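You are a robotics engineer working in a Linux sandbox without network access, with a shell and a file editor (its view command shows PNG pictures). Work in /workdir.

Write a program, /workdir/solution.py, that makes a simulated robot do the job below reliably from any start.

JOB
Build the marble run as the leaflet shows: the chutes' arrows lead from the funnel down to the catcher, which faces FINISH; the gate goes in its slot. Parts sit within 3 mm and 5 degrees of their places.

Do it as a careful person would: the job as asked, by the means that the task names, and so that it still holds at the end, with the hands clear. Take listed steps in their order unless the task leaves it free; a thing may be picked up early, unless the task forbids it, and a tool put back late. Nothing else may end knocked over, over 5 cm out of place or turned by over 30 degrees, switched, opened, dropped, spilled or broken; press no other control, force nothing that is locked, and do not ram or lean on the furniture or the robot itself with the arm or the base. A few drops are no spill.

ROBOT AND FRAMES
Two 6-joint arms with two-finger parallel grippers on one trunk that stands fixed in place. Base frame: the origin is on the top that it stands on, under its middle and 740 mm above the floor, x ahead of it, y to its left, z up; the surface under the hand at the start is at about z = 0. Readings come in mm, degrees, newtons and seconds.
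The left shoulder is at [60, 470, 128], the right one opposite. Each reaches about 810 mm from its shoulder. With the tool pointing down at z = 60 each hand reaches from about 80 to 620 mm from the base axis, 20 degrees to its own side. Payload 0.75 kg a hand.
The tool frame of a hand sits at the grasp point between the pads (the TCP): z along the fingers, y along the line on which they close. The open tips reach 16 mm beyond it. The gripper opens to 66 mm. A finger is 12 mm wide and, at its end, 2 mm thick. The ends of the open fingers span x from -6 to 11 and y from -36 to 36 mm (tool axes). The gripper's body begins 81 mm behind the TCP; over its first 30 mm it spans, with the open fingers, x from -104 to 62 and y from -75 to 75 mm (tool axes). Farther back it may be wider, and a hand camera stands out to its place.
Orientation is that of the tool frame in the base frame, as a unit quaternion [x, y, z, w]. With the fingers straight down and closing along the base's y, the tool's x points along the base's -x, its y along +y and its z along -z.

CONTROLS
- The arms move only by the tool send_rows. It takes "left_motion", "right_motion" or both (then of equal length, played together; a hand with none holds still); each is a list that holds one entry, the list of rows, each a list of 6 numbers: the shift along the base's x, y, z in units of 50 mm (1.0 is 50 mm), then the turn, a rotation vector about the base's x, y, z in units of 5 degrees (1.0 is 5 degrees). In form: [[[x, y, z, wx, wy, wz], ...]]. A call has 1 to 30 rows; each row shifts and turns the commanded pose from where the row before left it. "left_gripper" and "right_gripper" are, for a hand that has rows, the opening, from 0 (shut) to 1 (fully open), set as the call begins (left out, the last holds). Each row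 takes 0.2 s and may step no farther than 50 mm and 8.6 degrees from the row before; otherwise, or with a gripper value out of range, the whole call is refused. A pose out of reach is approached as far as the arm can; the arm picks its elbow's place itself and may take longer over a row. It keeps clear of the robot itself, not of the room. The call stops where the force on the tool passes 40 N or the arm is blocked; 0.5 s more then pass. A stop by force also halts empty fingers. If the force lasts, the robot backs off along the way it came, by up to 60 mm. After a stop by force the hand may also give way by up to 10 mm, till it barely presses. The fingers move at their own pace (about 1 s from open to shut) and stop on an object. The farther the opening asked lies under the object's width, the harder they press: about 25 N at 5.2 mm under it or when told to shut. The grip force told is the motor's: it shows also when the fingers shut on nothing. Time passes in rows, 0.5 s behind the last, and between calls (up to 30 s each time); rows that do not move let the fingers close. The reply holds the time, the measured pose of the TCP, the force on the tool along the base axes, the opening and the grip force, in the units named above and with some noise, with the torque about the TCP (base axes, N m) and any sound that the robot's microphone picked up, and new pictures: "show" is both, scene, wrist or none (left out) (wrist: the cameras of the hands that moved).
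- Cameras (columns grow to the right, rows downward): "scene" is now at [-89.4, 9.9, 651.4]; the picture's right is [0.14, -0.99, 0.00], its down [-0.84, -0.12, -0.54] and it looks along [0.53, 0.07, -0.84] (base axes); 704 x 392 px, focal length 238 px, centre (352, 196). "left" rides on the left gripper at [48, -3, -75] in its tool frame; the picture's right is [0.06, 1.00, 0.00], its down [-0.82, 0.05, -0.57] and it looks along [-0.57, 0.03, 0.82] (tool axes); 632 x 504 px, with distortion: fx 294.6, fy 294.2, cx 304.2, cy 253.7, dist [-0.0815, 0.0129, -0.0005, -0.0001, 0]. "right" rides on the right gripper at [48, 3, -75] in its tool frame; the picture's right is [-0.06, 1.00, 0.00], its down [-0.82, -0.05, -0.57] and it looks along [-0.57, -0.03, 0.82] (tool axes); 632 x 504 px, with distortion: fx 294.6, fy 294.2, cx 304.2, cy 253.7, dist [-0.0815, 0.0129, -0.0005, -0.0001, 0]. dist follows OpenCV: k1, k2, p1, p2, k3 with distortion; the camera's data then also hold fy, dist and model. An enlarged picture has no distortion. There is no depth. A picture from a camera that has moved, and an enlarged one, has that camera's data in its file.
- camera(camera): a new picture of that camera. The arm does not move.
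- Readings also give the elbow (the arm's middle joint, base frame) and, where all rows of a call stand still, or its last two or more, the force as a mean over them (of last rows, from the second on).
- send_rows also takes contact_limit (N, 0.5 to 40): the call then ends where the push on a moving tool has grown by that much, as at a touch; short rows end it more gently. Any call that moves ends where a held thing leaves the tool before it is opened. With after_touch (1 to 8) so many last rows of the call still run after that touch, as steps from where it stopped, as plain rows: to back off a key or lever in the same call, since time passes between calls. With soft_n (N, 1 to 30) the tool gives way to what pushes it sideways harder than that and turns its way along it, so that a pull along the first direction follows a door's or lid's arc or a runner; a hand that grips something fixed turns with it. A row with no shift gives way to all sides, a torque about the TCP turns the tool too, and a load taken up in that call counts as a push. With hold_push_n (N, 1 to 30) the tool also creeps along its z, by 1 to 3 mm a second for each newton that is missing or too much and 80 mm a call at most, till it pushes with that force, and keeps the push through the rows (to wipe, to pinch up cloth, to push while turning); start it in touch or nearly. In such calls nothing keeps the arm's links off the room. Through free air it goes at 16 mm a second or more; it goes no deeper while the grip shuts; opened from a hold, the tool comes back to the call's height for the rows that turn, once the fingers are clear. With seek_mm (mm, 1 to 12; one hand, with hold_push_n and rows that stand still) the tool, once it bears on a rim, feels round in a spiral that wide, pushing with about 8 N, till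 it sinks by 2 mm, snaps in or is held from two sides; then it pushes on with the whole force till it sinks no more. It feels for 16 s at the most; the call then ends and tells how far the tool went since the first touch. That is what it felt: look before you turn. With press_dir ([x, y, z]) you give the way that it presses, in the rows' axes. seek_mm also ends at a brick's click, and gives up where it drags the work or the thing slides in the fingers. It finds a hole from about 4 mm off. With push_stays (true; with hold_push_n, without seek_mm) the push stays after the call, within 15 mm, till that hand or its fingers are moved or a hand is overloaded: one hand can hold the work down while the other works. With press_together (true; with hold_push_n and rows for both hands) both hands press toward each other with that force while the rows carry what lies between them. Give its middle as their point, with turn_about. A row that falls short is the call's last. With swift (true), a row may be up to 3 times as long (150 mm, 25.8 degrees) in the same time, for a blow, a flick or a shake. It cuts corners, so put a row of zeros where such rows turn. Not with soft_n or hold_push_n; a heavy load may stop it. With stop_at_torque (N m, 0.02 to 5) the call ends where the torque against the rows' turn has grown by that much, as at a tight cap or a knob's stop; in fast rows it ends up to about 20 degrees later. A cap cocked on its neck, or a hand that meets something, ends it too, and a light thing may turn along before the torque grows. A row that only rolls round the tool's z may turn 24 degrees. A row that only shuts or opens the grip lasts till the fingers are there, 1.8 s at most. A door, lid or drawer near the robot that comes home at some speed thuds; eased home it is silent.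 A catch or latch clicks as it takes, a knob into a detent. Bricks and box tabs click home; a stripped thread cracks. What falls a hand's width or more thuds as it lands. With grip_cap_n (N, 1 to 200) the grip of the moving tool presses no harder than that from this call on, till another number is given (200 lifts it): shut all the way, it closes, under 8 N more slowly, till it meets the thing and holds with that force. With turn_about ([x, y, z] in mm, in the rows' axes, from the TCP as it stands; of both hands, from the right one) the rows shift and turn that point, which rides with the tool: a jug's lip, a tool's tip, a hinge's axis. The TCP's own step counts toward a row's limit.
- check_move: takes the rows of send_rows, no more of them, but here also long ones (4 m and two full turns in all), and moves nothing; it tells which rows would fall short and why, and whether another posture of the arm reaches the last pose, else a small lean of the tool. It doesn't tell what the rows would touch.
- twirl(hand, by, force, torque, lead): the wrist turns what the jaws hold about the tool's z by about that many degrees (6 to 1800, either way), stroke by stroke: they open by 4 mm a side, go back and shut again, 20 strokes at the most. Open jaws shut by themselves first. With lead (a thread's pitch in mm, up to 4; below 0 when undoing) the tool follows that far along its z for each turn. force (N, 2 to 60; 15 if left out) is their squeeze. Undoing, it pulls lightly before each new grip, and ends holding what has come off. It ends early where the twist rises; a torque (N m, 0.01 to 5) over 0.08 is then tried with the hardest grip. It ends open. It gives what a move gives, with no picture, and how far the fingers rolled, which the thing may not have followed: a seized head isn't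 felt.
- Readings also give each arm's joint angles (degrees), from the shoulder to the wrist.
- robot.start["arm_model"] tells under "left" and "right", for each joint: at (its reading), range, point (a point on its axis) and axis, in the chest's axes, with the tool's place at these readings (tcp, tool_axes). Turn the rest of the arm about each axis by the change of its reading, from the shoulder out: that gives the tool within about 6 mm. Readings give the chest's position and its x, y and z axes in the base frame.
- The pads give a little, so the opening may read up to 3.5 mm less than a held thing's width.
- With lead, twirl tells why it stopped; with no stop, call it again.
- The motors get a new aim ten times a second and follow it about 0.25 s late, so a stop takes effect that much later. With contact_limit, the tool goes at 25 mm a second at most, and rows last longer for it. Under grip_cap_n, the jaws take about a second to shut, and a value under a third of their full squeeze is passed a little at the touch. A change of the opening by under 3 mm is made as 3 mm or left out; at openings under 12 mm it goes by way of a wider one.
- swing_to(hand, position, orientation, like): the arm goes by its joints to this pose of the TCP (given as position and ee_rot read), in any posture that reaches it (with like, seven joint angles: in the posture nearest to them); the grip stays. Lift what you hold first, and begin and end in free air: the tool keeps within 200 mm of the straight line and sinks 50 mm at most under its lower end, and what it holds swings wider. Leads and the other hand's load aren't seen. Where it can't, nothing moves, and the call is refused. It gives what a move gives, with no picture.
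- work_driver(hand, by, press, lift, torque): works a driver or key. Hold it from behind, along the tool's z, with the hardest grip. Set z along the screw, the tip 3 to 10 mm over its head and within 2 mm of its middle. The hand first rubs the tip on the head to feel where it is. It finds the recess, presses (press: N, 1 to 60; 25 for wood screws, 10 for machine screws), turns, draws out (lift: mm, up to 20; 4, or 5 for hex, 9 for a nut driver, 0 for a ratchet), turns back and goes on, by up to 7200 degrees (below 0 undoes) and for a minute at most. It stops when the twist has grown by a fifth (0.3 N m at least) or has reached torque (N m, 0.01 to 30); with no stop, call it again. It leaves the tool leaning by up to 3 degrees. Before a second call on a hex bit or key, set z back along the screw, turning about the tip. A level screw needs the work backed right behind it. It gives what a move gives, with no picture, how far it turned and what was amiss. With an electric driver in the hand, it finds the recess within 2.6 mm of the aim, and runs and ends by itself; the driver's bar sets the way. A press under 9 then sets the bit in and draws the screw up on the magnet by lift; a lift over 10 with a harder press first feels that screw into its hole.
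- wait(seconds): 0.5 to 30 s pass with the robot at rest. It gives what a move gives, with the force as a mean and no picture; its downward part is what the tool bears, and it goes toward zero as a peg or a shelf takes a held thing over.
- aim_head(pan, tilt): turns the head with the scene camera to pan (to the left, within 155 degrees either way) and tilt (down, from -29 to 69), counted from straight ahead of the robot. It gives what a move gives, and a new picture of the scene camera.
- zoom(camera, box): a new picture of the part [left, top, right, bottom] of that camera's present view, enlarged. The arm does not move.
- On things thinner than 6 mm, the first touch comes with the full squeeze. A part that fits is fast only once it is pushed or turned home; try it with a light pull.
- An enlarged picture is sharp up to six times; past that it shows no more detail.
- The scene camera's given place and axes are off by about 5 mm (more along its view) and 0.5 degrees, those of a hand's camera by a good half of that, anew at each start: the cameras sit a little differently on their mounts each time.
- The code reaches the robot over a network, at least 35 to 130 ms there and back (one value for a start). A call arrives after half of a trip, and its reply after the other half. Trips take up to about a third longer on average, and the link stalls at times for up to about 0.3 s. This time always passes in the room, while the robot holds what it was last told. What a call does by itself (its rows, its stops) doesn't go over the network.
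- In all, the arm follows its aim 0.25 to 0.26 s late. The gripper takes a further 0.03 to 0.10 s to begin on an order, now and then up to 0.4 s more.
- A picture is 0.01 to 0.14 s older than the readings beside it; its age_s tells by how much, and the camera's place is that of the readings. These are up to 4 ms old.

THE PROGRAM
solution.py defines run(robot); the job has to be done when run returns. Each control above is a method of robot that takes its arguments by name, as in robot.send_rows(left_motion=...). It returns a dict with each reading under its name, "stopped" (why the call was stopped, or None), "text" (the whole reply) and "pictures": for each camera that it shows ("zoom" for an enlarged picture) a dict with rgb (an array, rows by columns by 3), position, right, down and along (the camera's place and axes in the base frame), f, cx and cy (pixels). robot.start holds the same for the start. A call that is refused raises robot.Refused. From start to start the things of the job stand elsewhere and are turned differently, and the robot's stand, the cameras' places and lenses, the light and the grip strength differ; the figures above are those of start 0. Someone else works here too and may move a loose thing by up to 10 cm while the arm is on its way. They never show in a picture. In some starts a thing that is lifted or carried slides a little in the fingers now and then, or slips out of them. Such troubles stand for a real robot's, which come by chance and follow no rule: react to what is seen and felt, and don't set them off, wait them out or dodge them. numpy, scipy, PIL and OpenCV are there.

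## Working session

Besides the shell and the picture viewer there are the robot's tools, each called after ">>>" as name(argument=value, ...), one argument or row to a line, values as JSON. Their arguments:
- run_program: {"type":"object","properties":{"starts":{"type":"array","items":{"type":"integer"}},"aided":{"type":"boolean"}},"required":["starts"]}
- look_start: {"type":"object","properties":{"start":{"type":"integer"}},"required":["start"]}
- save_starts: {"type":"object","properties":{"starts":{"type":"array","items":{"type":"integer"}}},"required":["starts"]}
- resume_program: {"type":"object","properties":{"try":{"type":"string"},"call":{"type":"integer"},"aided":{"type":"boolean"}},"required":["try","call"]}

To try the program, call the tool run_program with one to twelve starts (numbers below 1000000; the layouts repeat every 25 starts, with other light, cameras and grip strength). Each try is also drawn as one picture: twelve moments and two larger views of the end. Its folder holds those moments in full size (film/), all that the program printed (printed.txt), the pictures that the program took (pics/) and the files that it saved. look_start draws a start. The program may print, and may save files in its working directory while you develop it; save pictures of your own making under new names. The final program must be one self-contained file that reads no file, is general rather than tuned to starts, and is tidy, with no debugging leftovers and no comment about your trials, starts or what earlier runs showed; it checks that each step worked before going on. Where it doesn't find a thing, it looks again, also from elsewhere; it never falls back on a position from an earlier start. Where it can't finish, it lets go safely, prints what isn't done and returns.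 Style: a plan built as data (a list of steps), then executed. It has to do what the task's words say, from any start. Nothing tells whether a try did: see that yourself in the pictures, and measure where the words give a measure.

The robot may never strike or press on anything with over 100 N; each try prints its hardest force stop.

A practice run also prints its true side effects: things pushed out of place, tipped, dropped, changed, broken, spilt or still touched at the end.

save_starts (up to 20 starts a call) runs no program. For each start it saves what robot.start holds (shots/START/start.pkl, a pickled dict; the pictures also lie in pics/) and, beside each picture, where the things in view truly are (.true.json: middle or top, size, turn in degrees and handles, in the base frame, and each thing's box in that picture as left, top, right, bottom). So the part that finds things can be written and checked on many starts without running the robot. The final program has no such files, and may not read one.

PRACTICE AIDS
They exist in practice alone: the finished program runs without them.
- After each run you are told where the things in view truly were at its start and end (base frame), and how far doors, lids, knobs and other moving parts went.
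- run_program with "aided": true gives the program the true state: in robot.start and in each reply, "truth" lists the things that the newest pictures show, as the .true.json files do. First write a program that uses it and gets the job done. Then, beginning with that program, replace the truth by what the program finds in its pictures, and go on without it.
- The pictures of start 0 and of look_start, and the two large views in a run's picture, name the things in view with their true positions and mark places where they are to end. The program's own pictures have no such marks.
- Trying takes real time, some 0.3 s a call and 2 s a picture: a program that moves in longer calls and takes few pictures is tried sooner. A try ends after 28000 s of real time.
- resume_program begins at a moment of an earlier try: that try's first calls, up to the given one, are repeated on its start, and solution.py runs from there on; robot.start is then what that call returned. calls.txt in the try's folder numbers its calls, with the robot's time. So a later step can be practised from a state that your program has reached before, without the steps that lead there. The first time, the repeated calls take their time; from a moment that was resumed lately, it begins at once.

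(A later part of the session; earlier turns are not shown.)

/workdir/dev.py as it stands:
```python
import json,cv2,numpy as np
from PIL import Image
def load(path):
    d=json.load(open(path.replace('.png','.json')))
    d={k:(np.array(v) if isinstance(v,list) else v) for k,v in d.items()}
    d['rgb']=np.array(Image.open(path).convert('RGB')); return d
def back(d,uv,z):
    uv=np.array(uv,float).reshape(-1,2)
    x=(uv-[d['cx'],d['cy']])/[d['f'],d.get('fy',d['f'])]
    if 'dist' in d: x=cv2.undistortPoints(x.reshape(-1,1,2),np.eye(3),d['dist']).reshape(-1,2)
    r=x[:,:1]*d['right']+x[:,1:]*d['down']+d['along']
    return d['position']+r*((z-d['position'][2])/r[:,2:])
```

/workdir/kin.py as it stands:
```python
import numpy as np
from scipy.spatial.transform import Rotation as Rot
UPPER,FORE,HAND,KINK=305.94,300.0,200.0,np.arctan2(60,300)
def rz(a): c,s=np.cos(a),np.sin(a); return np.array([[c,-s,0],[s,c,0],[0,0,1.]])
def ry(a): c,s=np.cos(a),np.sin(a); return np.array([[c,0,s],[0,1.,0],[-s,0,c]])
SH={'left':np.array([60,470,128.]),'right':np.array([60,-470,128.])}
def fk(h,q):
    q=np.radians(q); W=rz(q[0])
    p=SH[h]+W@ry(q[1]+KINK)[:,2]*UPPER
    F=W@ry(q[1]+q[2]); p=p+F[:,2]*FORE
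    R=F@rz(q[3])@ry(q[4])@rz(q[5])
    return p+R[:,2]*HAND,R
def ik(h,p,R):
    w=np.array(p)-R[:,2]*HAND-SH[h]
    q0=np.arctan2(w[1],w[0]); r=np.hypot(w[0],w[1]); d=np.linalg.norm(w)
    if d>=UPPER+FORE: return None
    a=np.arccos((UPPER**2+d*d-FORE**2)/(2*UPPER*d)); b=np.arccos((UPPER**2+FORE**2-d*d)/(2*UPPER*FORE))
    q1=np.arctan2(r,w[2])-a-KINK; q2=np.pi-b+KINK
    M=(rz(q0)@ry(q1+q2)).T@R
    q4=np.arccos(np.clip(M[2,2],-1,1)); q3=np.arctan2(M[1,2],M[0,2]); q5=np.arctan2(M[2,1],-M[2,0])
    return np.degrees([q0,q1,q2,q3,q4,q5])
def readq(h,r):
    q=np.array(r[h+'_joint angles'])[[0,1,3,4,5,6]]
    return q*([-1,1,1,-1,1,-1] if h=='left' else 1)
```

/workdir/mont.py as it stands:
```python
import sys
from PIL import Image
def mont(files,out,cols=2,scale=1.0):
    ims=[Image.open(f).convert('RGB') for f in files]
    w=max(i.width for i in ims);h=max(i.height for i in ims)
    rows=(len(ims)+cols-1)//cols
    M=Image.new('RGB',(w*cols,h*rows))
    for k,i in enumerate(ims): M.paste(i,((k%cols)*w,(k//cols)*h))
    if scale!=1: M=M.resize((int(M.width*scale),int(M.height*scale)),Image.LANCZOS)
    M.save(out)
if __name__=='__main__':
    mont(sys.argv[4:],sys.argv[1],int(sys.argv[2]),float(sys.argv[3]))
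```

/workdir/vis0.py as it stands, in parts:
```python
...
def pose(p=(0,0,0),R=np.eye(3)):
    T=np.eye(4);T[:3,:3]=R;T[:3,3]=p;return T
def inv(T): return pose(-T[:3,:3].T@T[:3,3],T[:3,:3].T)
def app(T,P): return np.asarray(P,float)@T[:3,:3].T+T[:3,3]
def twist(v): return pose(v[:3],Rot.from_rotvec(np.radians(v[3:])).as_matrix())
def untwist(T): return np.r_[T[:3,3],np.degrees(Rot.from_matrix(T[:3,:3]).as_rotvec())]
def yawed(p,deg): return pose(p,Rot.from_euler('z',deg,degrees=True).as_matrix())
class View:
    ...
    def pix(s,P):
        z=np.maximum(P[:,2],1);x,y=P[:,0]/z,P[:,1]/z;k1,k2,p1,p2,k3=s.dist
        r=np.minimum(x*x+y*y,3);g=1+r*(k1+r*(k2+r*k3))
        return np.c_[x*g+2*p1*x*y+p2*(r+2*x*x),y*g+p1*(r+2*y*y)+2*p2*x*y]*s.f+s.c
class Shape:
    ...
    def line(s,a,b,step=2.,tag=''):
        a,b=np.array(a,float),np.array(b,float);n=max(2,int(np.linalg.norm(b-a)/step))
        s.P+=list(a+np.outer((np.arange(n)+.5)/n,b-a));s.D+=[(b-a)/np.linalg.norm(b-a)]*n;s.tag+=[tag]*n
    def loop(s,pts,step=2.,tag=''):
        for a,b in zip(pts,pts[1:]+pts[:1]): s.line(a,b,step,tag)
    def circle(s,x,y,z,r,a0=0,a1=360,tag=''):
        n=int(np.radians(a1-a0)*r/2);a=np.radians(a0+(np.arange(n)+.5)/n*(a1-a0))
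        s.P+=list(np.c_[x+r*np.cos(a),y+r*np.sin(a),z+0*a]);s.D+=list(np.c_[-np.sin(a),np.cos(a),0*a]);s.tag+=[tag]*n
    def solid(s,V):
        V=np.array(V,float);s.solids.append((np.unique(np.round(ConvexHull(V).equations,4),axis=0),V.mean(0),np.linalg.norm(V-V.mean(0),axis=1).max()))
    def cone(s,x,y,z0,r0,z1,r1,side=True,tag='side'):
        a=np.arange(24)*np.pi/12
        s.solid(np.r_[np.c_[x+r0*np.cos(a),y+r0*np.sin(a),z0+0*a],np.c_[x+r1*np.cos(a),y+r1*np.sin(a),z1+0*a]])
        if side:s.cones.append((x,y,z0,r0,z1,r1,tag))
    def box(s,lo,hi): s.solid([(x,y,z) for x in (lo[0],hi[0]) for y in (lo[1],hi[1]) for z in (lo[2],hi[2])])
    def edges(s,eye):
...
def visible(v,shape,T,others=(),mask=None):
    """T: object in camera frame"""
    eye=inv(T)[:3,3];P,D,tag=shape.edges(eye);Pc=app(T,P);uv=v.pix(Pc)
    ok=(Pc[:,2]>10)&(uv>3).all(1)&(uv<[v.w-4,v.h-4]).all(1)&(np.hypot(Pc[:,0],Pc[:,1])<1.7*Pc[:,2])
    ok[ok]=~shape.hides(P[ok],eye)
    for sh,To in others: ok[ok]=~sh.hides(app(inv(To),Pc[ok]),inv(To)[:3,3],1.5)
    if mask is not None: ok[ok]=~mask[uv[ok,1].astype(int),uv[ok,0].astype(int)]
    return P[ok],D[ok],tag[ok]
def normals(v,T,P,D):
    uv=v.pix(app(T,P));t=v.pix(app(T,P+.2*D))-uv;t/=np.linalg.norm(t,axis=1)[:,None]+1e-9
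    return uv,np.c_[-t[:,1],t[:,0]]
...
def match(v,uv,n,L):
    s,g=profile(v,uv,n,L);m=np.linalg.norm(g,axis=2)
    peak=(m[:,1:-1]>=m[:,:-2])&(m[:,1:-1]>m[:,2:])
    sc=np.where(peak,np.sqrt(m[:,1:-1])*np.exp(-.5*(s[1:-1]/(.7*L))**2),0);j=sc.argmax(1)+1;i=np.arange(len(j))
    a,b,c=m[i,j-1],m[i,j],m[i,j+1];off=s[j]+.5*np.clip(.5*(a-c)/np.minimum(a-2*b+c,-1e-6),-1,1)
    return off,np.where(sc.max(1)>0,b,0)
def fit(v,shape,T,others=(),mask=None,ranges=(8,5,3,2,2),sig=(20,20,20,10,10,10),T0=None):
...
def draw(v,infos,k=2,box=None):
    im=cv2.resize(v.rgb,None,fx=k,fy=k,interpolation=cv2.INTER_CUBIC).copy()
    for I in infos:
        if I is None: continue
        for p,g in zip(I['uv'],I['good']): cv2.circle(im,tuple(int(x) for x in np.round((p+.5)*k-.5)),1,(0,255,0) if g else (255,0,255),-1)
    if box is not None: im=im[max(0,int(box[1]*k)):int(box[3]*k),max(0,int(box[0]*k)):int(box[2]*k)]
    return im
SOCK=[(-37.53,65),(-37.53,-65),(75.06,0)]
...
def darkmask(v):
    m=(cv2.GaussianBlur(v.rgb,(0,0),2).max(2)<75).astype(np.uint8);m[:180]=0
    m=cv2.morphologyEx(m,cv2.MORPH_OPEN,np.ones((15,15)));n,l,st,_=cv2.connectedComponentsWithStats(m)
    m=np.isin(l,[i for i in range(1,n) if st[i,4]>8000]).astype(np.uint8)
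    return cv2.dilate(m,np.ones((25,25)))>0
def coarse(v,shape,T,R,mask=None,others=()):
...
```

>>> run_program(
  starts=[14],
)

```text
start 14: the program ran to its end; ended at 59 s after 56 calls; force stops 0; side effects: none; picture: runs/007_start14/film.png
truly, at the start (base frame, mm): tower column middle [296.0, -256.0, 20.0], turned 81.0 degrees; tower column middle [455.0, -200.0, 20.0], turned 14.0 degrees; tower column middle [208.0, -126.0, 20.0], turned -79.0 degrees; tower column middle [259.0, 451.0, 20.0], turned -94.0 degrees; tower column middle [413.0, 287.0, 20.0], turned -76.0 degrees; marble chute middle [183.0, 257.0, 20.0], turned 167.0 degrees; marble chute middle [71.0, -273.0, 20.0], turned 113.0 degrees; marble chute middle [401.0, 398.0, 20.0], turned 149.0 degrees; marble chute middle [387.0, -142.0, 20.0], turned 98.0 degrees; marble catcher middle [235.0, 564.0, 20.0], turned -159.0 degrees; start funnel middle [402.0, 541.0, 16.0], turned 103.0 degrees; start gate middle [379.0, -375.0, 7.0], turned 31.0 degrees; gate rest middle [305.0, -345.0, 8.0], turned -90.0 degrees; crank handle middle [335.0, 675.0, 13.0], turned -90.0 degrees; thumb nut middle [255.0, 685.0, 7.0], turned -90.0 degrees; marble run board middle [285.0, 80.0, 16.0], turned -90.0 degrees
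truly, at the end (base frame, mm): tower column middle [296.0, -256.0, 20.0], turned 81.0 degrees; tower column middle [455.0, -200.0, 20.0], turned 14.0 degrees; tower column middle [208.0, -126.0, 20.0], turned -79.0 degrees; tower column middle [259.0, 451.0, 20.0], turned -94.0 degrees; tower column middle [413.0, 287.0, 20.0], turned -76.0 degrees; marble chute middle [183.0, 257.0, 20.0], turned 167.0 degrees; marble chute middle [71.0, -273.0, 20.0], turned 113.0 degrees; marble chute middle [401.0, 398.0, 20.0], turned 149.0 degrees; marble chute middle [387.0, -142.0, 20.0], turned 98.0 degrees; marble catcher middle [235.0, 564.0, 20.0], turned -159.0 degrees; start funnel middle [402.0, 541.0, 16.0], turned 103.0 degrees; start gate middle [379.0, -375.0, 7.0], turned 31.0 degrees; gate rest middle [305.0, -345.0, 8.0], turned -90.0 degrees; crank handle middle [335.0, 675.0, 13.0], turned -90.0 degrees; thumb nut middle [255.0, 685.0, 7.0], turned -90.0 degrees; output pointer middle [365.0, 743.0, 5.0], turned -90.0 degrees
[ 0.7 -0.7 -0.3] None ['right']
 t 9.6 cmd [ 334.  -375.8  130. ] err [-3.3 -1.6 -7.2] [-1.   0.6  0.2] None []
 t 11.9 cmd [ 396.9 -140.6  130. ] err [-2.4 -4.1 -2.2] [-0.8 -0.8 -0.3] None []
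 t 12.9 cmd [ 396.9 -140.6  130. ] err [-1.7 -2.8 -1.3] [-0.7 -0.6 -0.3] None ['right']
 t 13.9 cmd [ 396.9 -140.6  130. ] err [-1.6 -2.6 -1.1] [-0.5 -0.7 -0.3] None []
 t 16.9 cmd [ 385.6 -132.1  130. ] err [ 1.2 -0.6 -7.1] [-0.3  1.4 -0.8] None []
 t 17.7 cmd [ 385.6 -132.1  110. ] err [ 0.8 -0.1 -1. ] [ 0.1  1.1 -0.4] None ['right']
 t 18.6 cmd [ 385.6 -132.1  130. ] err [ -1.2  -2.5 -12.9] [-0.8  1.9 -0.4] None []
 t 21.5 cmd [ 262.6 -286.1  130. ] err [ 2.2 -0.3  1.5] [0.1 0.5 0. ] None []
 t 22.6 cmd [ 262.6 -286.1   52. ] err [-0.4 -0.1  9.1] [ 0.7 -0.6  0.1] None ['right']
 t 24.4 cmd [ 262.6 -286.1  150. ] err [-2.1 -2.4 -5.3] [-0.5  0.4 -0. ] None []
 t 26.8 cmd [ 400. -470.  200.] err [-2.9  1.1 -0.7] [ 0.2 -0.3  0.5] None []
 t 27.6 cmd [324.1 407.1 261.8] err [ 0.1 -0.1  0.2] [-0.2 -0.   0.1] None []
 t 29.5 cmd [411.8 543.1 130. ] err [-5.9 -1.8  1. ] [-0.4  0.4  0.1] None []
 t 30.5 cmd [411.8 543.1  70. ] err [-0.8 -0.3  5.5] [-0.2 -0.4  0.1] None ['left']
 t 31.6 cmd [411.8 543.1 130. ] err [ -3.9  -0.9 -11.7] [-0.7  1.7  0.1] None []
 t 33.8 cmd [342. 541. 130.] err [ 1.  -0.1 -0.2] [ 0.   0.7 -0.8] None []
 t 35.0 cmd [342. 541.  52.] err [ 0.7 -0.4  5.1] [ 0.3 -0.3 -0.8] None ['left']
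 t 36.2 cmd [342. 541. 130.] err [-4.  -2.6 -5.6] [-1.3  0.9  0.2] None []
 t 38.4 cmd [244.3 567.6 130. ] err [-2.2 -2.9  0.5] [-0.  -0.7 -0.2] None []
 t 39.4 cmd [244.3 567.6  80. ] err [ 0.9 -1.4  3.9] [-0.  -0.7 -0.1] None ['left']
 t 40.5 cmd [244.3 567.6 130. ] err [-3.2 -2.9 -5.6] [-0.7  0.6 -0.1] None []
 t 43.4 cmd [373.3 308.1 130. ] err [-7.1 10.7  4.8] [-0.1  2.4  2. ] None []
 t 44.2 cmd [373.3 308.1  52. ] err [-7.  10.5 80.8] [0.1 2.2 2. ] None ['left']
 t 45.6 cmd [373.3 308.1 130. ] err [-6.1 13.  65.7] [0.9 3.5 2.4] None []
 t 47.8 cmd [421.8 282.3 130. ] err [-6.5 13.5 73. ] [2.2 1.4 2.1] None []
 t 48.8 cmd [421.8 282.3  70. ] err [-6.2 12.6 79.6] [2.1 1.2 2. ] None ['left']
 t 49.9 cmd [421.8 282.3 130. ] err [-5.5 12.1 66.8] [2.7 2.3 2.2] None []
 t 52.1 cmd [252.5 136.3 130. ] err [-5.  14.  69.5] [3.2 0.5 2. ] None []
 t 53.0 cmd [252.5 136.3  70. ] err [-3.6  9.6 78.6] [2.4 0.1 1.9] None ['left']
 t 54.3 cmd [252.5 136.3 150. ] err [-3.2  9.7 60.6] [4.2 1.  2.1] None []
 t 57.5 cmd [400. 470. 200.] err [-8.4  9.3 74.2] [1.  2.5 1.6] None []
```

```bash
cd /workdir; python3 - <<'E'
import pickle
L=pickle.load(open('runs/007_start14/log.pkl','rb'))
for e in L:
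    if 40<e['r']['clock']<46: print(e['p'],[l for l in e['r']['text'].split('\n') if not l.startswith(('right','chest','head','left_wrist','left_fi','left_gr'))])
E
cd runs/007_start14/pics; ls *zoom.png | tr '\n' ' '; python3 ../../../mont.py /workdir/pics/m1.png 3 0.8 $(ls *zoom.png | sed -n '1,10p;12,13p')
```

```text
[244.33580426 567.5836795  130.        ] ['clock: 40.5', 'left_position: [241.1, 564.7, 124.4]', 'left_ee_rot: [-0.181, 0.982, -0.013, -0.049]', 'left_contact_force: [0.6, 0.0, -4.1]', 'left_joint angles: [-27.3, -21.8, 0.0, 132.4, -0.3, 75.3, -6.3]', 'left_elbow: [9.9, 443.9, 428.9]', "left joints allow a turn about the tool's z of: [160.0, -180.0]"]
[373.26735832 308.12622033 130.        ] ['clock: 43.4', 'left_position: [366.2, 318.8, 134.8]', 'left_ee_rot: [0.197, 0.873, -0.109, 0.432]', 'left_contact_force: [0.5, 1.8, 2.8]', 'left_joint angles: [25.8, -23.2, 0.0, 148.2, 20.0, 2.3, -19.2]', 'left_elbow: [3.1, 498.0, 427.0]', "left hand out of reach, approached as far as the arm can: row 10 (row 10: the arm can't take that pose from this posture; short by 12.0 mm and 3.0 degrees)", "left joints allow a turn about the tool's z of: [170.0, -240.0]"]
[373.26735832 308.12622033  52.        ] ['clock: 44.2', 'left_position: [366.3, 318.6, 132.8]', 'left_ee_rot: [0.198, 0.873, -0.107, 0.433]', 'left_contact_force: [1.0, 1.0, 3.2]', 'left_joint angles: [26.0, -22.8, 0.0, 148.4, 22.1, 1.6, -21.5]', 'left_elbow: [5.0, 496.9, 427.9]', "left hand out of reach, approached as far as the arm can: row 1 (row 1: the arm can't take that pose from this posture; short by 23.0 mm and 0.0 degrees)", "left joints allow a turn about the tool's z of: [210.0, -280.0]"]
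[373.26735832 308.12622033 130.        ] ['clock: 45.6', 'left_position: [367.2, 321.1, 195.7]', 'left_ee_rot: [0.197, 0.879, -0.102, 0.422]', 'left_contact_force: [0.7, -0.5, -3.2]', 'left_joint angles: [25.6, -30.0, 0.0, 138.9, 1.6, 19.8, -1.1]', 'left_elbow: [-28.9, 513.1, 417.9]', "left joints allow a turn about the tool's z of: [170.0, -180.0]"]
004_zoom.png 009_zoom.png 014_zoom.png 015_zoom.png 016_zoom.png 020_zoom.png 025_zoom.png 033_zoom.png 038_zoom.png 042_zoom.png 047_zoom.png 052_zoom.png 057_zoom.png 062_zoom.png 063_zoom.png 064_zoom.png 065_zoom.png 066_zoom.png 
```

View /workdir/pics/m1.png

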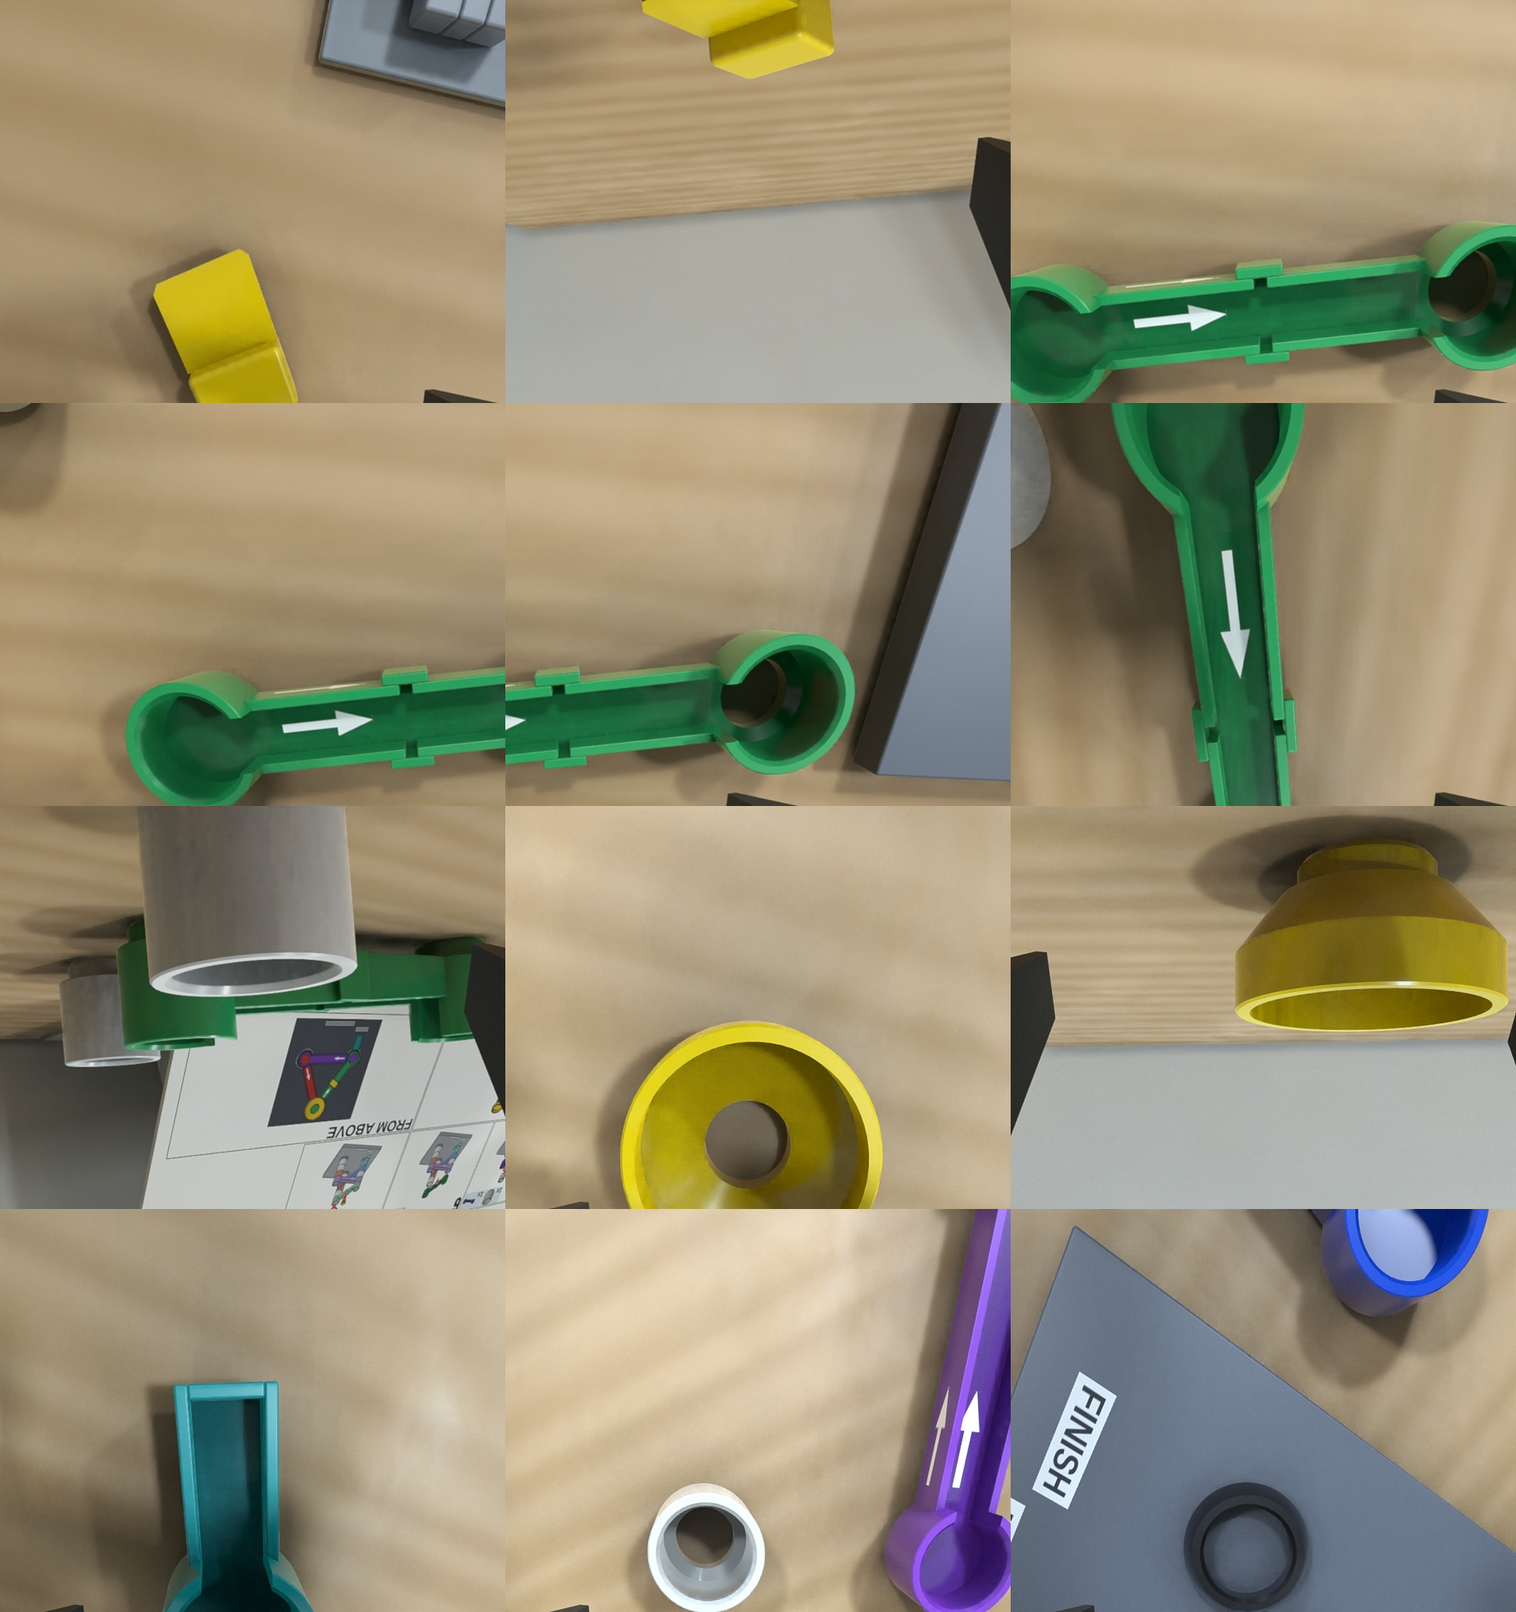

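```bash
cd /workdir
cat > t2.py <<'E'
from vis0 import *;from dev import *
np.set_printoptions(precision=2,suppress=True,linewidth=200)
def ortho(ds,x0,x1,y0,y1,z,k):
    X,Y=np.meshgrid(np.arange(x1,x0,-1/k),np.arange(y1,y0,-1/k),indexing='ij');out=np.zeros(X.shape+(3,),np.uint8)
    for d in ds:
        v=View(d);uv=v.pix(app(inv(v.T),np.c_[X.ravel(),Y.ravel(),0*X.ravel()+z])).reshape(X.shape+(2,)).astype(np.float32)
        im=cv2.remap(v.rgb,uv[...,0],uv[...,1],cv2.INTER_CUBIC);ok=(uv>2).all(2)&(uv<[v.w-3,v.h-3]).all(2);out[ok]=im[ok]
    return out
if __name__=='__main__':
    ds=[load(f'runs/007_start14/pics/{i:03d}_zoom.png') for i in range(62,67)]
    im=ortho(ds,150,410,-60,200,20,4)
    Image.fromarray(im).save('pics/m1.png')
E
python3 t2.py
```

```text
(no output)
```

View /workdir/pics/m1.png

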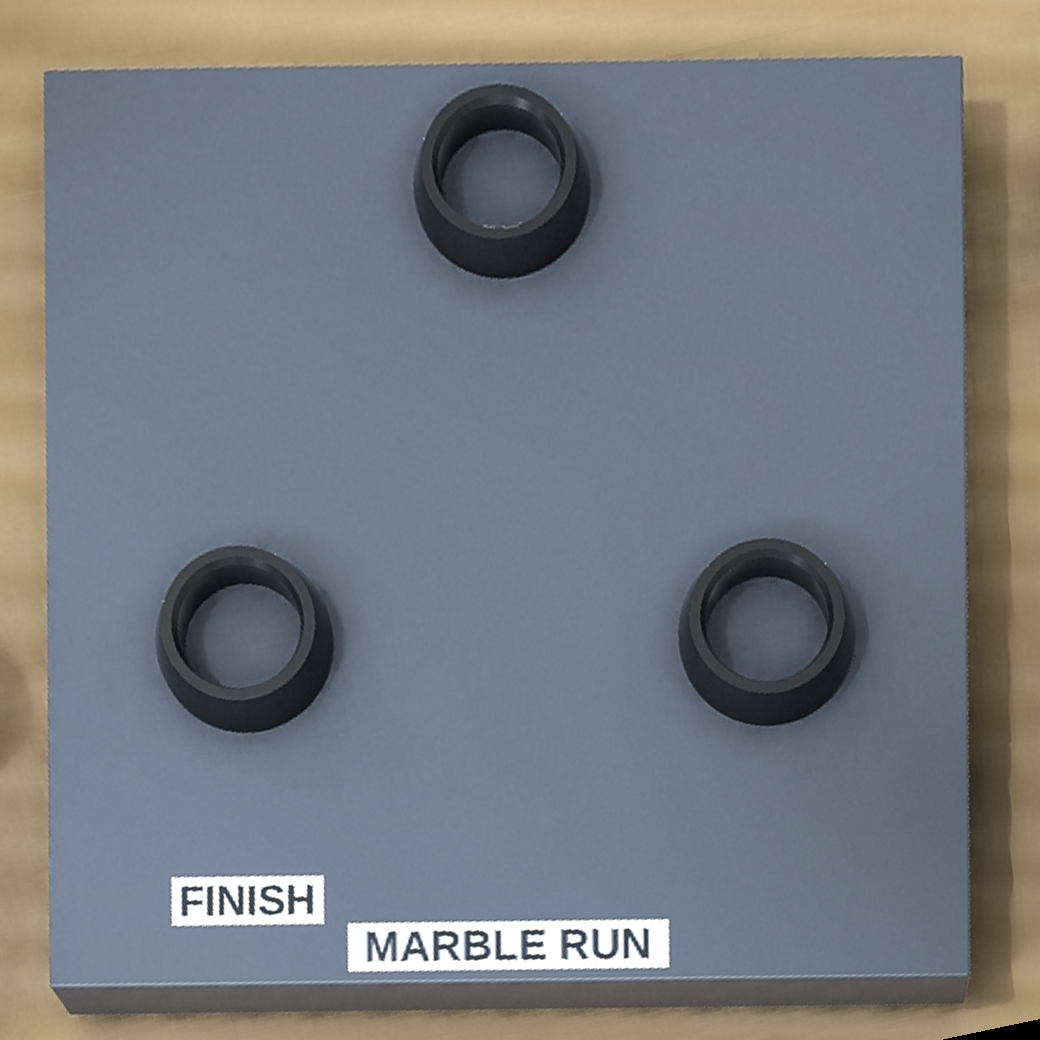

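```bash
cd /workdir; cat > geo.py <<'E'
from vis0 import *;from dev import *
np.set_printoptions(precision=2,suppress=True,linewidth=200)
def geofit(build,par,free,views,Ts,groups=None,masks=None,ranges=(8,5,4,3,2,2),psig=3.):
    """views: list of View; Ts: pose per group (object in camera frame)"""
    groups=groups or list(range(len(views)));par=dict(par);Ts=list(Ts);masks=masks or [None]*len(views)
    for L in ranges:
        S=build(**par);Sp=[build(**{**par,k:par[k]+1e-4}) for k in free];rows=[];infos=[]
        for v,g,mk in zip(views,groups,masks):
            T=Ts[g];eye=inv(T)[:3,3];PA,DA,tag=S.edges(eye);P,D,tg=visible(v,S,T,(),mk)
            idx=[int(np.flatnonzero((PA==p).all(1))[0]) for p in P]
            uv,n=normals(v,T,P,D);off,m=match(v,uv,n,L);J=np.zeros((len(P),6*len(Ts)+len(free)))
            for i,e in enumerate(np.eye(6)): J[:,6*g+i]=((v.pix(app(T@twist(e*.01),P))-uv)*n).sum(1)/.01
            for i,s2 in enumerate(Sp):
                P2=s2.edges(eye)[0]
                if len(P2)==len(PA): J[:,6*len(Ts)+i]=((v.pix(app(T,P2[idx]))-uv)*n).sum(1)/1e-4
            rows.append((J,off,m,uv,n,tg))
        J=np.vstack([r[0] for r in rows]);off=np.concatenate([r[1] for r in rows]);m=np.concatenate([r[2] for r in rows])
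        w0=np.clip((m-1)/4,0,1);dx=np.zeros(J.shape[1]);pr=np.diag([1e-3]*(6*len(Ts))+[1/psig**2]*len(free))
        for k in range(6):
            r=off-J@dx;c=max(.7,L*.5**(k*.5+1));w=w0/(1+(r/c)**2)**2;dx=np.linalg.solve((J.T*w)@J+pr,(J.T*w)@off)
        Ts=[T@twist(dx[6*g:6*g+6]) for g,T in enumerate(Ts)]
        for i,k in enumerate(free): par[k]+=dx[6*len(Ts)+i]
    for Jv,o,mm,uv,n,tg in rows:
        r=o-Jv@dx;infos.append(dict(uv=uv+n*(Jv@dx)[:,None],good=(abs(r)<1.2)&(mm>1.5),tag=tg,r=r))
    print({k:round(float(par[k]),2) for k in free},'good',[round(I['good'].mean(),2) for I in infos])
    return par,Ts,infos
def pnp(v,P,uv,T0):
    from scipy.optimize import least_squares
    f=lambda x:np.r_[(v.pix(app(T0@twist(x),P))-np.array(uv)).ravel(),x*[.01,.01,.01,.3,.3,.01]]
    return T0@twist(least_squares(f,np.zeros(6)).x)
def board(zt=20,ri=16.8,ro=19,rb=22,ox=8,hw=115,top=31,l1=-96,l2=-107):
    s=Shape();s.box((-hw,-hw,0),(hw,hw,zt));s.loop([(-hw,-hw,zt),(hw,-hw,zt),(hw,hw,zt),(-hw,hw,zt)],4.1,'plate')
    s.line((-hw,-hw,0),(-hw,hw,0),4.1,'foot')
    for x,y in SOCK:
        x+=ox;s.cone(x,y,zt,rb,top,ro,False);s.circle(x,y,top,ro,tag='ro');s.circle(x,y,top,ri,tag='ri');s.circle(x,y,zt,rb,tag='rb')
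    return s
E
cat > t3.py <<'E'
from geo import *
import pickle
from kin import *
vs=[View(load(f'runs/007_start14/pics/{i:03d}_zoom.png')) for i in range(62,67)]
T=inv(vs[0].T)@yawed((279.6,73.6,0),.8)
par,Ts,I=geofit(board,dict(zt=20,ri=16.8,ro=19,rb=22,ox=8,hw=115,top=31),['zt','ri','ro','rb','ox','hw'],vs,[T],[0]*5,ranges=(4,3,3,2,2,2))
print(untwist(vs[0].T@Ts[0]))
B=board();TB=pose((285,80,0));ims=[];vs=[];Ts=[];ms=[]
L=[e for e in pickle.load(open('runs/006_start14/log.pkl','rb')) if e['r']['pictures']]
for e in L:
    v=View(e['r']['pictures']['left']);m=darkmask(v)
    T=coarse(v,B,inv(v.T)@TB,50,m)
    T,q,I=fit(v,B,T,mask=m,ranges=(20,15,10,8,5,3,2,2),sig=(50,50,50,20,20,20));vs.append(v);Ts.append(T);ms.append(m)
    Tc=TB@inv(T);Tt=pose(e['r']['left_position'],Rot.from_quat(e['r']['left_ee_rot']).as_matrix())
    X=inv(Tt)@v.T;Ttrue=Tc@inv(X)
    qr=ik('left',Tt[:3,3],Tt[:3,:3])
    print(round(q,2),'q',np.round(qr),'dtcp',Ttrue[:3,3]-Tt[:3,3],'drot',untwist(Ttrue@inv(Tt))[3:],'dq',ik('left',Ttrue[:3,3],Ttrue[:3,:3])-qr)
    ims.append(draw(v,[I],1))
geofit(board,dict(zt=20,ri=16.8,ro=19,rb=22,ox=8,hw=115,top=31),['zt','ri','ro','rb','ox','hw'],vs,Ts,masks=ms,ranges=(3,2,2))
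Image.fromarray(np.hstack([ims[1],ims[9]])).save('pics/m1.png')
E
python3 t3.py
```

```text
{'zt': 21.28, 'ri': 16.33, 'ro': 19.0, 'rb': 22.03, 'ox': 7.89, 'hw': 114.65} good [np.float64(0.96), np.float64(0.94), np.float64(0.96), np.float64(0.97), np.float64(0.97)]
[278.38  73.39   0.64  -0.62   0.18   0.45]
0.94 q [-57.  11.  82.  -0.  88.  -7.] dtcp [ 1.79 -3.64 -0.38] drot [ 1.95 -3.23 -2.84] dq [-1.87  0.7  -0.82  3.77  0.03  0.82]
0.9 q [-59.  11.  91.  -0.  78.  -9.] dtcp [ 1.43 -4.27  0.32] drot [ 1.86 -3.22 -3.66] dq [-1.94  0.74 -1.03  3.8   0.24  0.95]
0.91 q [-58.  11.  91.  -0.  78.  -8.] dtcp [ 1.12 -4.12 -0.69] drot [ 1.86 -3.26 -3.68] dq [-1.98  0.69 -0.76  3.83 -0.04  0.91]
0.89 q [-59.  11.  91.  -0.  78.  -8.] dtcp [ 0.87 -4.22 -0.92] drot [ 1.77 -3.28 -3.73] dq [-2.02  0.66 -0.68  3.83 -0.14  0.87]
0.88 q [-58.  11.  93.  -0.  77.  -8.] dtcp [ 0.84 -4.01 -0.75] drot [ 1.81 -3.3  -3.79] dq [-2.07  0.62 -0.64  3.89 -0.12  0.78]
0.86 q [-59.  11.  92.  -0.  77.  -9.] dtcp [ 0.72 -4.1  -1.05] drot [ 1.78 -3.37 -3.77] dq [-2.08  0.61 -0.57  3.91 -0.22  0.81]
0.9 q [-59.  11.  91.  -0.  79.  -9.] dtcp [ 0.99 -4.24 -0.77] drot [ 1.75 -3.3  -3.63] dq [-2.02  0.66 -0.7   3.82 -0.13  0.87]
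0.89 q [-59.  11.  91.  -0.  78.  -9.] dtcp [ 0.82 -4.34 -1.02] drot [ 1.79 -3.36 -3.68] dq [-2.05  0.67 -0.66  3.88 -0.17  0.84]
0.85 q [-60.  18.  77.  -1.  86.  80.] dtcp [ 1.97  0.4  -1.47] drot [ 1.73 -3.7  -3.14] dq [-1.58 -0.12  0.52  4.11 -0.75  1.16]
0.65 q [-60.  18.  77.  -1.  86.  36.] dtcp [-4.05 -3.47 -1.63] drot [ 2.35 -4.75 -2.58] dq [-3.03  0.04  0.38  5.31 -0.61 -0.94]
0.6 q [-60.  18.  77.   0.  85. -55.] dtcp [10.46 -3.44  3.49] drot [-0.03 -0.53 -2.3 ] dq [ 0.72  1.43 -2.84  0.46  1.1   2.99]
0.93 q [ -60.   18.   77.    1.   86. -100.] dtcp [ 5.27 -6.18 -0.58] drot [ 1.43 -3.52 -3.29] dq [-1.47  1.24 -1.66  3.8  -0.1   1.5 ]
0.56 q [-61.   4. 101.   3.  51.  -8.] dtcp [ -2.29 -23.53   6.5 ] drot [ 7.44 -2.04  0.58] dq [ -4.39   6.64 -11.16   7.02  10.93  -5.69]
0.84 q [-60.  20.  88.  -0.  72.  -5.] dtcp [-0.64 -4.32 -0.79] drot [ 1.6  -3.41 -4.01] dq [-2.02  0.47 -0.49  3.94 -0.25  0.79]
{'zt': 21.42, 'ri': 16.31, 'ro': 18.95, 'rb': 21.93, 'ox': 7.67, 'hw': 114.51} good [np.float64(0.98), np.float64(0.94), np.float64(0.96), np.float64(0.94), np.float64(0.92), np.float64(0.92), np.float64(0.94), np.float64(0.93), np.float64(0.93), np.float64(0.79), np.float64(0.71), np.float64(0.99), np.float64(0.61), np.float64(0.95)]
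```

View /workdir/pics/m1.png

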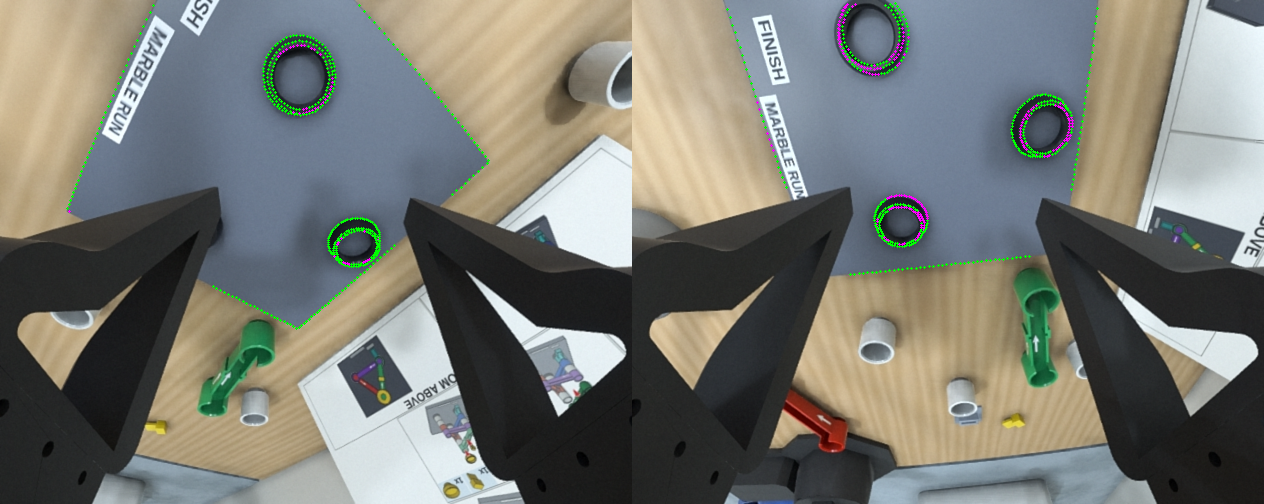

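```bash
cd /workdir
cat > t4.py <<'E'
from geo import *
def chute(ri=16.3,zb=10,hw=10.5,hi=8,h0=32,h1=25,b0=16,b1=10,ro=19,gap=8,sx=0,sw=2,bx=6,bw=13,bz=0,rs=15,green=True):
    s=Shape();a=np.degrees(np.arcsin(gap/ro))+1
    for sg in (-1,1):
        x=65*sg;o=0 if sg<0 else 180
        s.cone(x,0,zb,ro,40,ro);s.cone(x,0,2,rs,zb,rs,tag='spig')
        s.circle(x,0,40,ro,o+27,o+333,'ro');s.circle(x,0,40,ri,o+32,o+328,'ri');s.circle(x,0,zb,ro,o+40,o+320,'zb')
    top=lambda x:h0+(h1-h0)*(x+46)/92;bot=lambda x:b0+(b1-b0)*(x+46)/92
    s.solid([(x,y,z(x)) for x in (-49,49) for y in (-hw,hw) for z in (top,bot)])
    for sg in (-1,1):
        for x0,x1 in (((-44,-11),(11,44)) if green else ((-44,44),)):
            s.line((x0,sg*hw,top(x0)),(x1,sg*hw,top(x1)),2.01,'to');s.line((x0,sg*hi,top(x0)),(x1,sg*hi,top(x1)),2.01,'ti');s.line((x0,sg*hw,bot(x0)),(x1,sg*hw,bot(x1)),2.01,'bo')
        if green:
            z=top(sx)+bz
            s.line((sx-bx,sg*bw,z),(sx+bx,sg*bw,z),1.01,'boss')
            for e in (-1,1):
                s.line((sx+e*bx,sg*(hw+.3),z),(sx+e*bx,sg*(bw-.3),z),1.01,'boss');s.line((sx+e*sw,sg*(hi+.3),top(sx)),(sx+e*sw,sg*(hw-.3),top(sx)),1.01,'slot')
    return s
if __name__=='__main__':
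    S=chute();vs=[];Ts=[]
    for i in (14,15,16,20,25):
        v=View(load(f'runs/007_start14/pics/{i:03d}_zoom.png'));vs.append(v)
    TW=yawed((387,-142,0),98)
    Ts=[pnp(vs[1],[(-65,0,40),(-84,0,40),(-65,19,40),(0,10,28),(0,-10,28)],[(245,427),(158,425),(240,353),(507,355),(515,438)],inv(vs[1].T)@TW)]
    Ts.append(pnp(vs[3],[(0,10,28),(0,-10,28),(-48,9,40),(-48,-9,40),(-65,19,40)],[(252,413),(335,410),(208,128),(315,128),(130,5)],inv(vs[3].T)@TW))
    par=dict(ri=16.3,zb=10,hw=10.5,hi=8,h0=32,h1=25,b0=16,b1=10,ro=19,sx=0,sw=2,bx=6,bw=13,bz=0)
    par,T2,I=geofit(chute,par,[],vs[:3],Ts[:1],[0,0,0],ranges=(20,15,10,8,6,4))
    par,T2,I=geofit(chute,par,list(par),vs[:3],T2,[0,0,0],ranges=(6,5,4,3,2),psig=1)
    print(untwist(vs[0].T@T2[0]))
    Image.fromarray(np.hstack([draw(vs[1],[I[1]],1.2),draw(vs[2],[I[2]],1.2)])[250:]).save('pics/m1.png')
E
python3 t4.py; cd runs/007_start14/pics;  python3 -c "
from PIL import Image
a=Image.open('025_zoom.png').rotate(180);b=Image.open('024_right.png').rotate(180).crop((160,220,476,472)).resize((632,504),Image.LANCZOS);c=Image.open('038_zoom.png').rotate(180).crop((0,200,420,504))
M=Image.new('RGB',(1264+420,504));M.paste(a,(0,0));M.paste(b,(632,0));M.paste(c,(1264,0));M.save('/workdir/pics/m2.png')"
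```

```text
{} good [np.float64(0.33), np.float64(0.38), np.float64(0.3)]
{'ri': 15.87, 'zb': 10.0, 'hw': 10.82, 'hi': 7.69, 'h0': 31.37, 'h1': 24.95, 'b0': 16.18, 'b1': 8.84, 'ro': 18.62, 'sx': 0.46, 'sw': 1.7, 'bx': 5.88, 'bw': 12.55, 'bz': 0.32} good [np.float64(0.42), np.float64(0.5), np.float64(0.4)]
[ 384.56 -152.76  -12.87    4.45   14.54   93.73]
```

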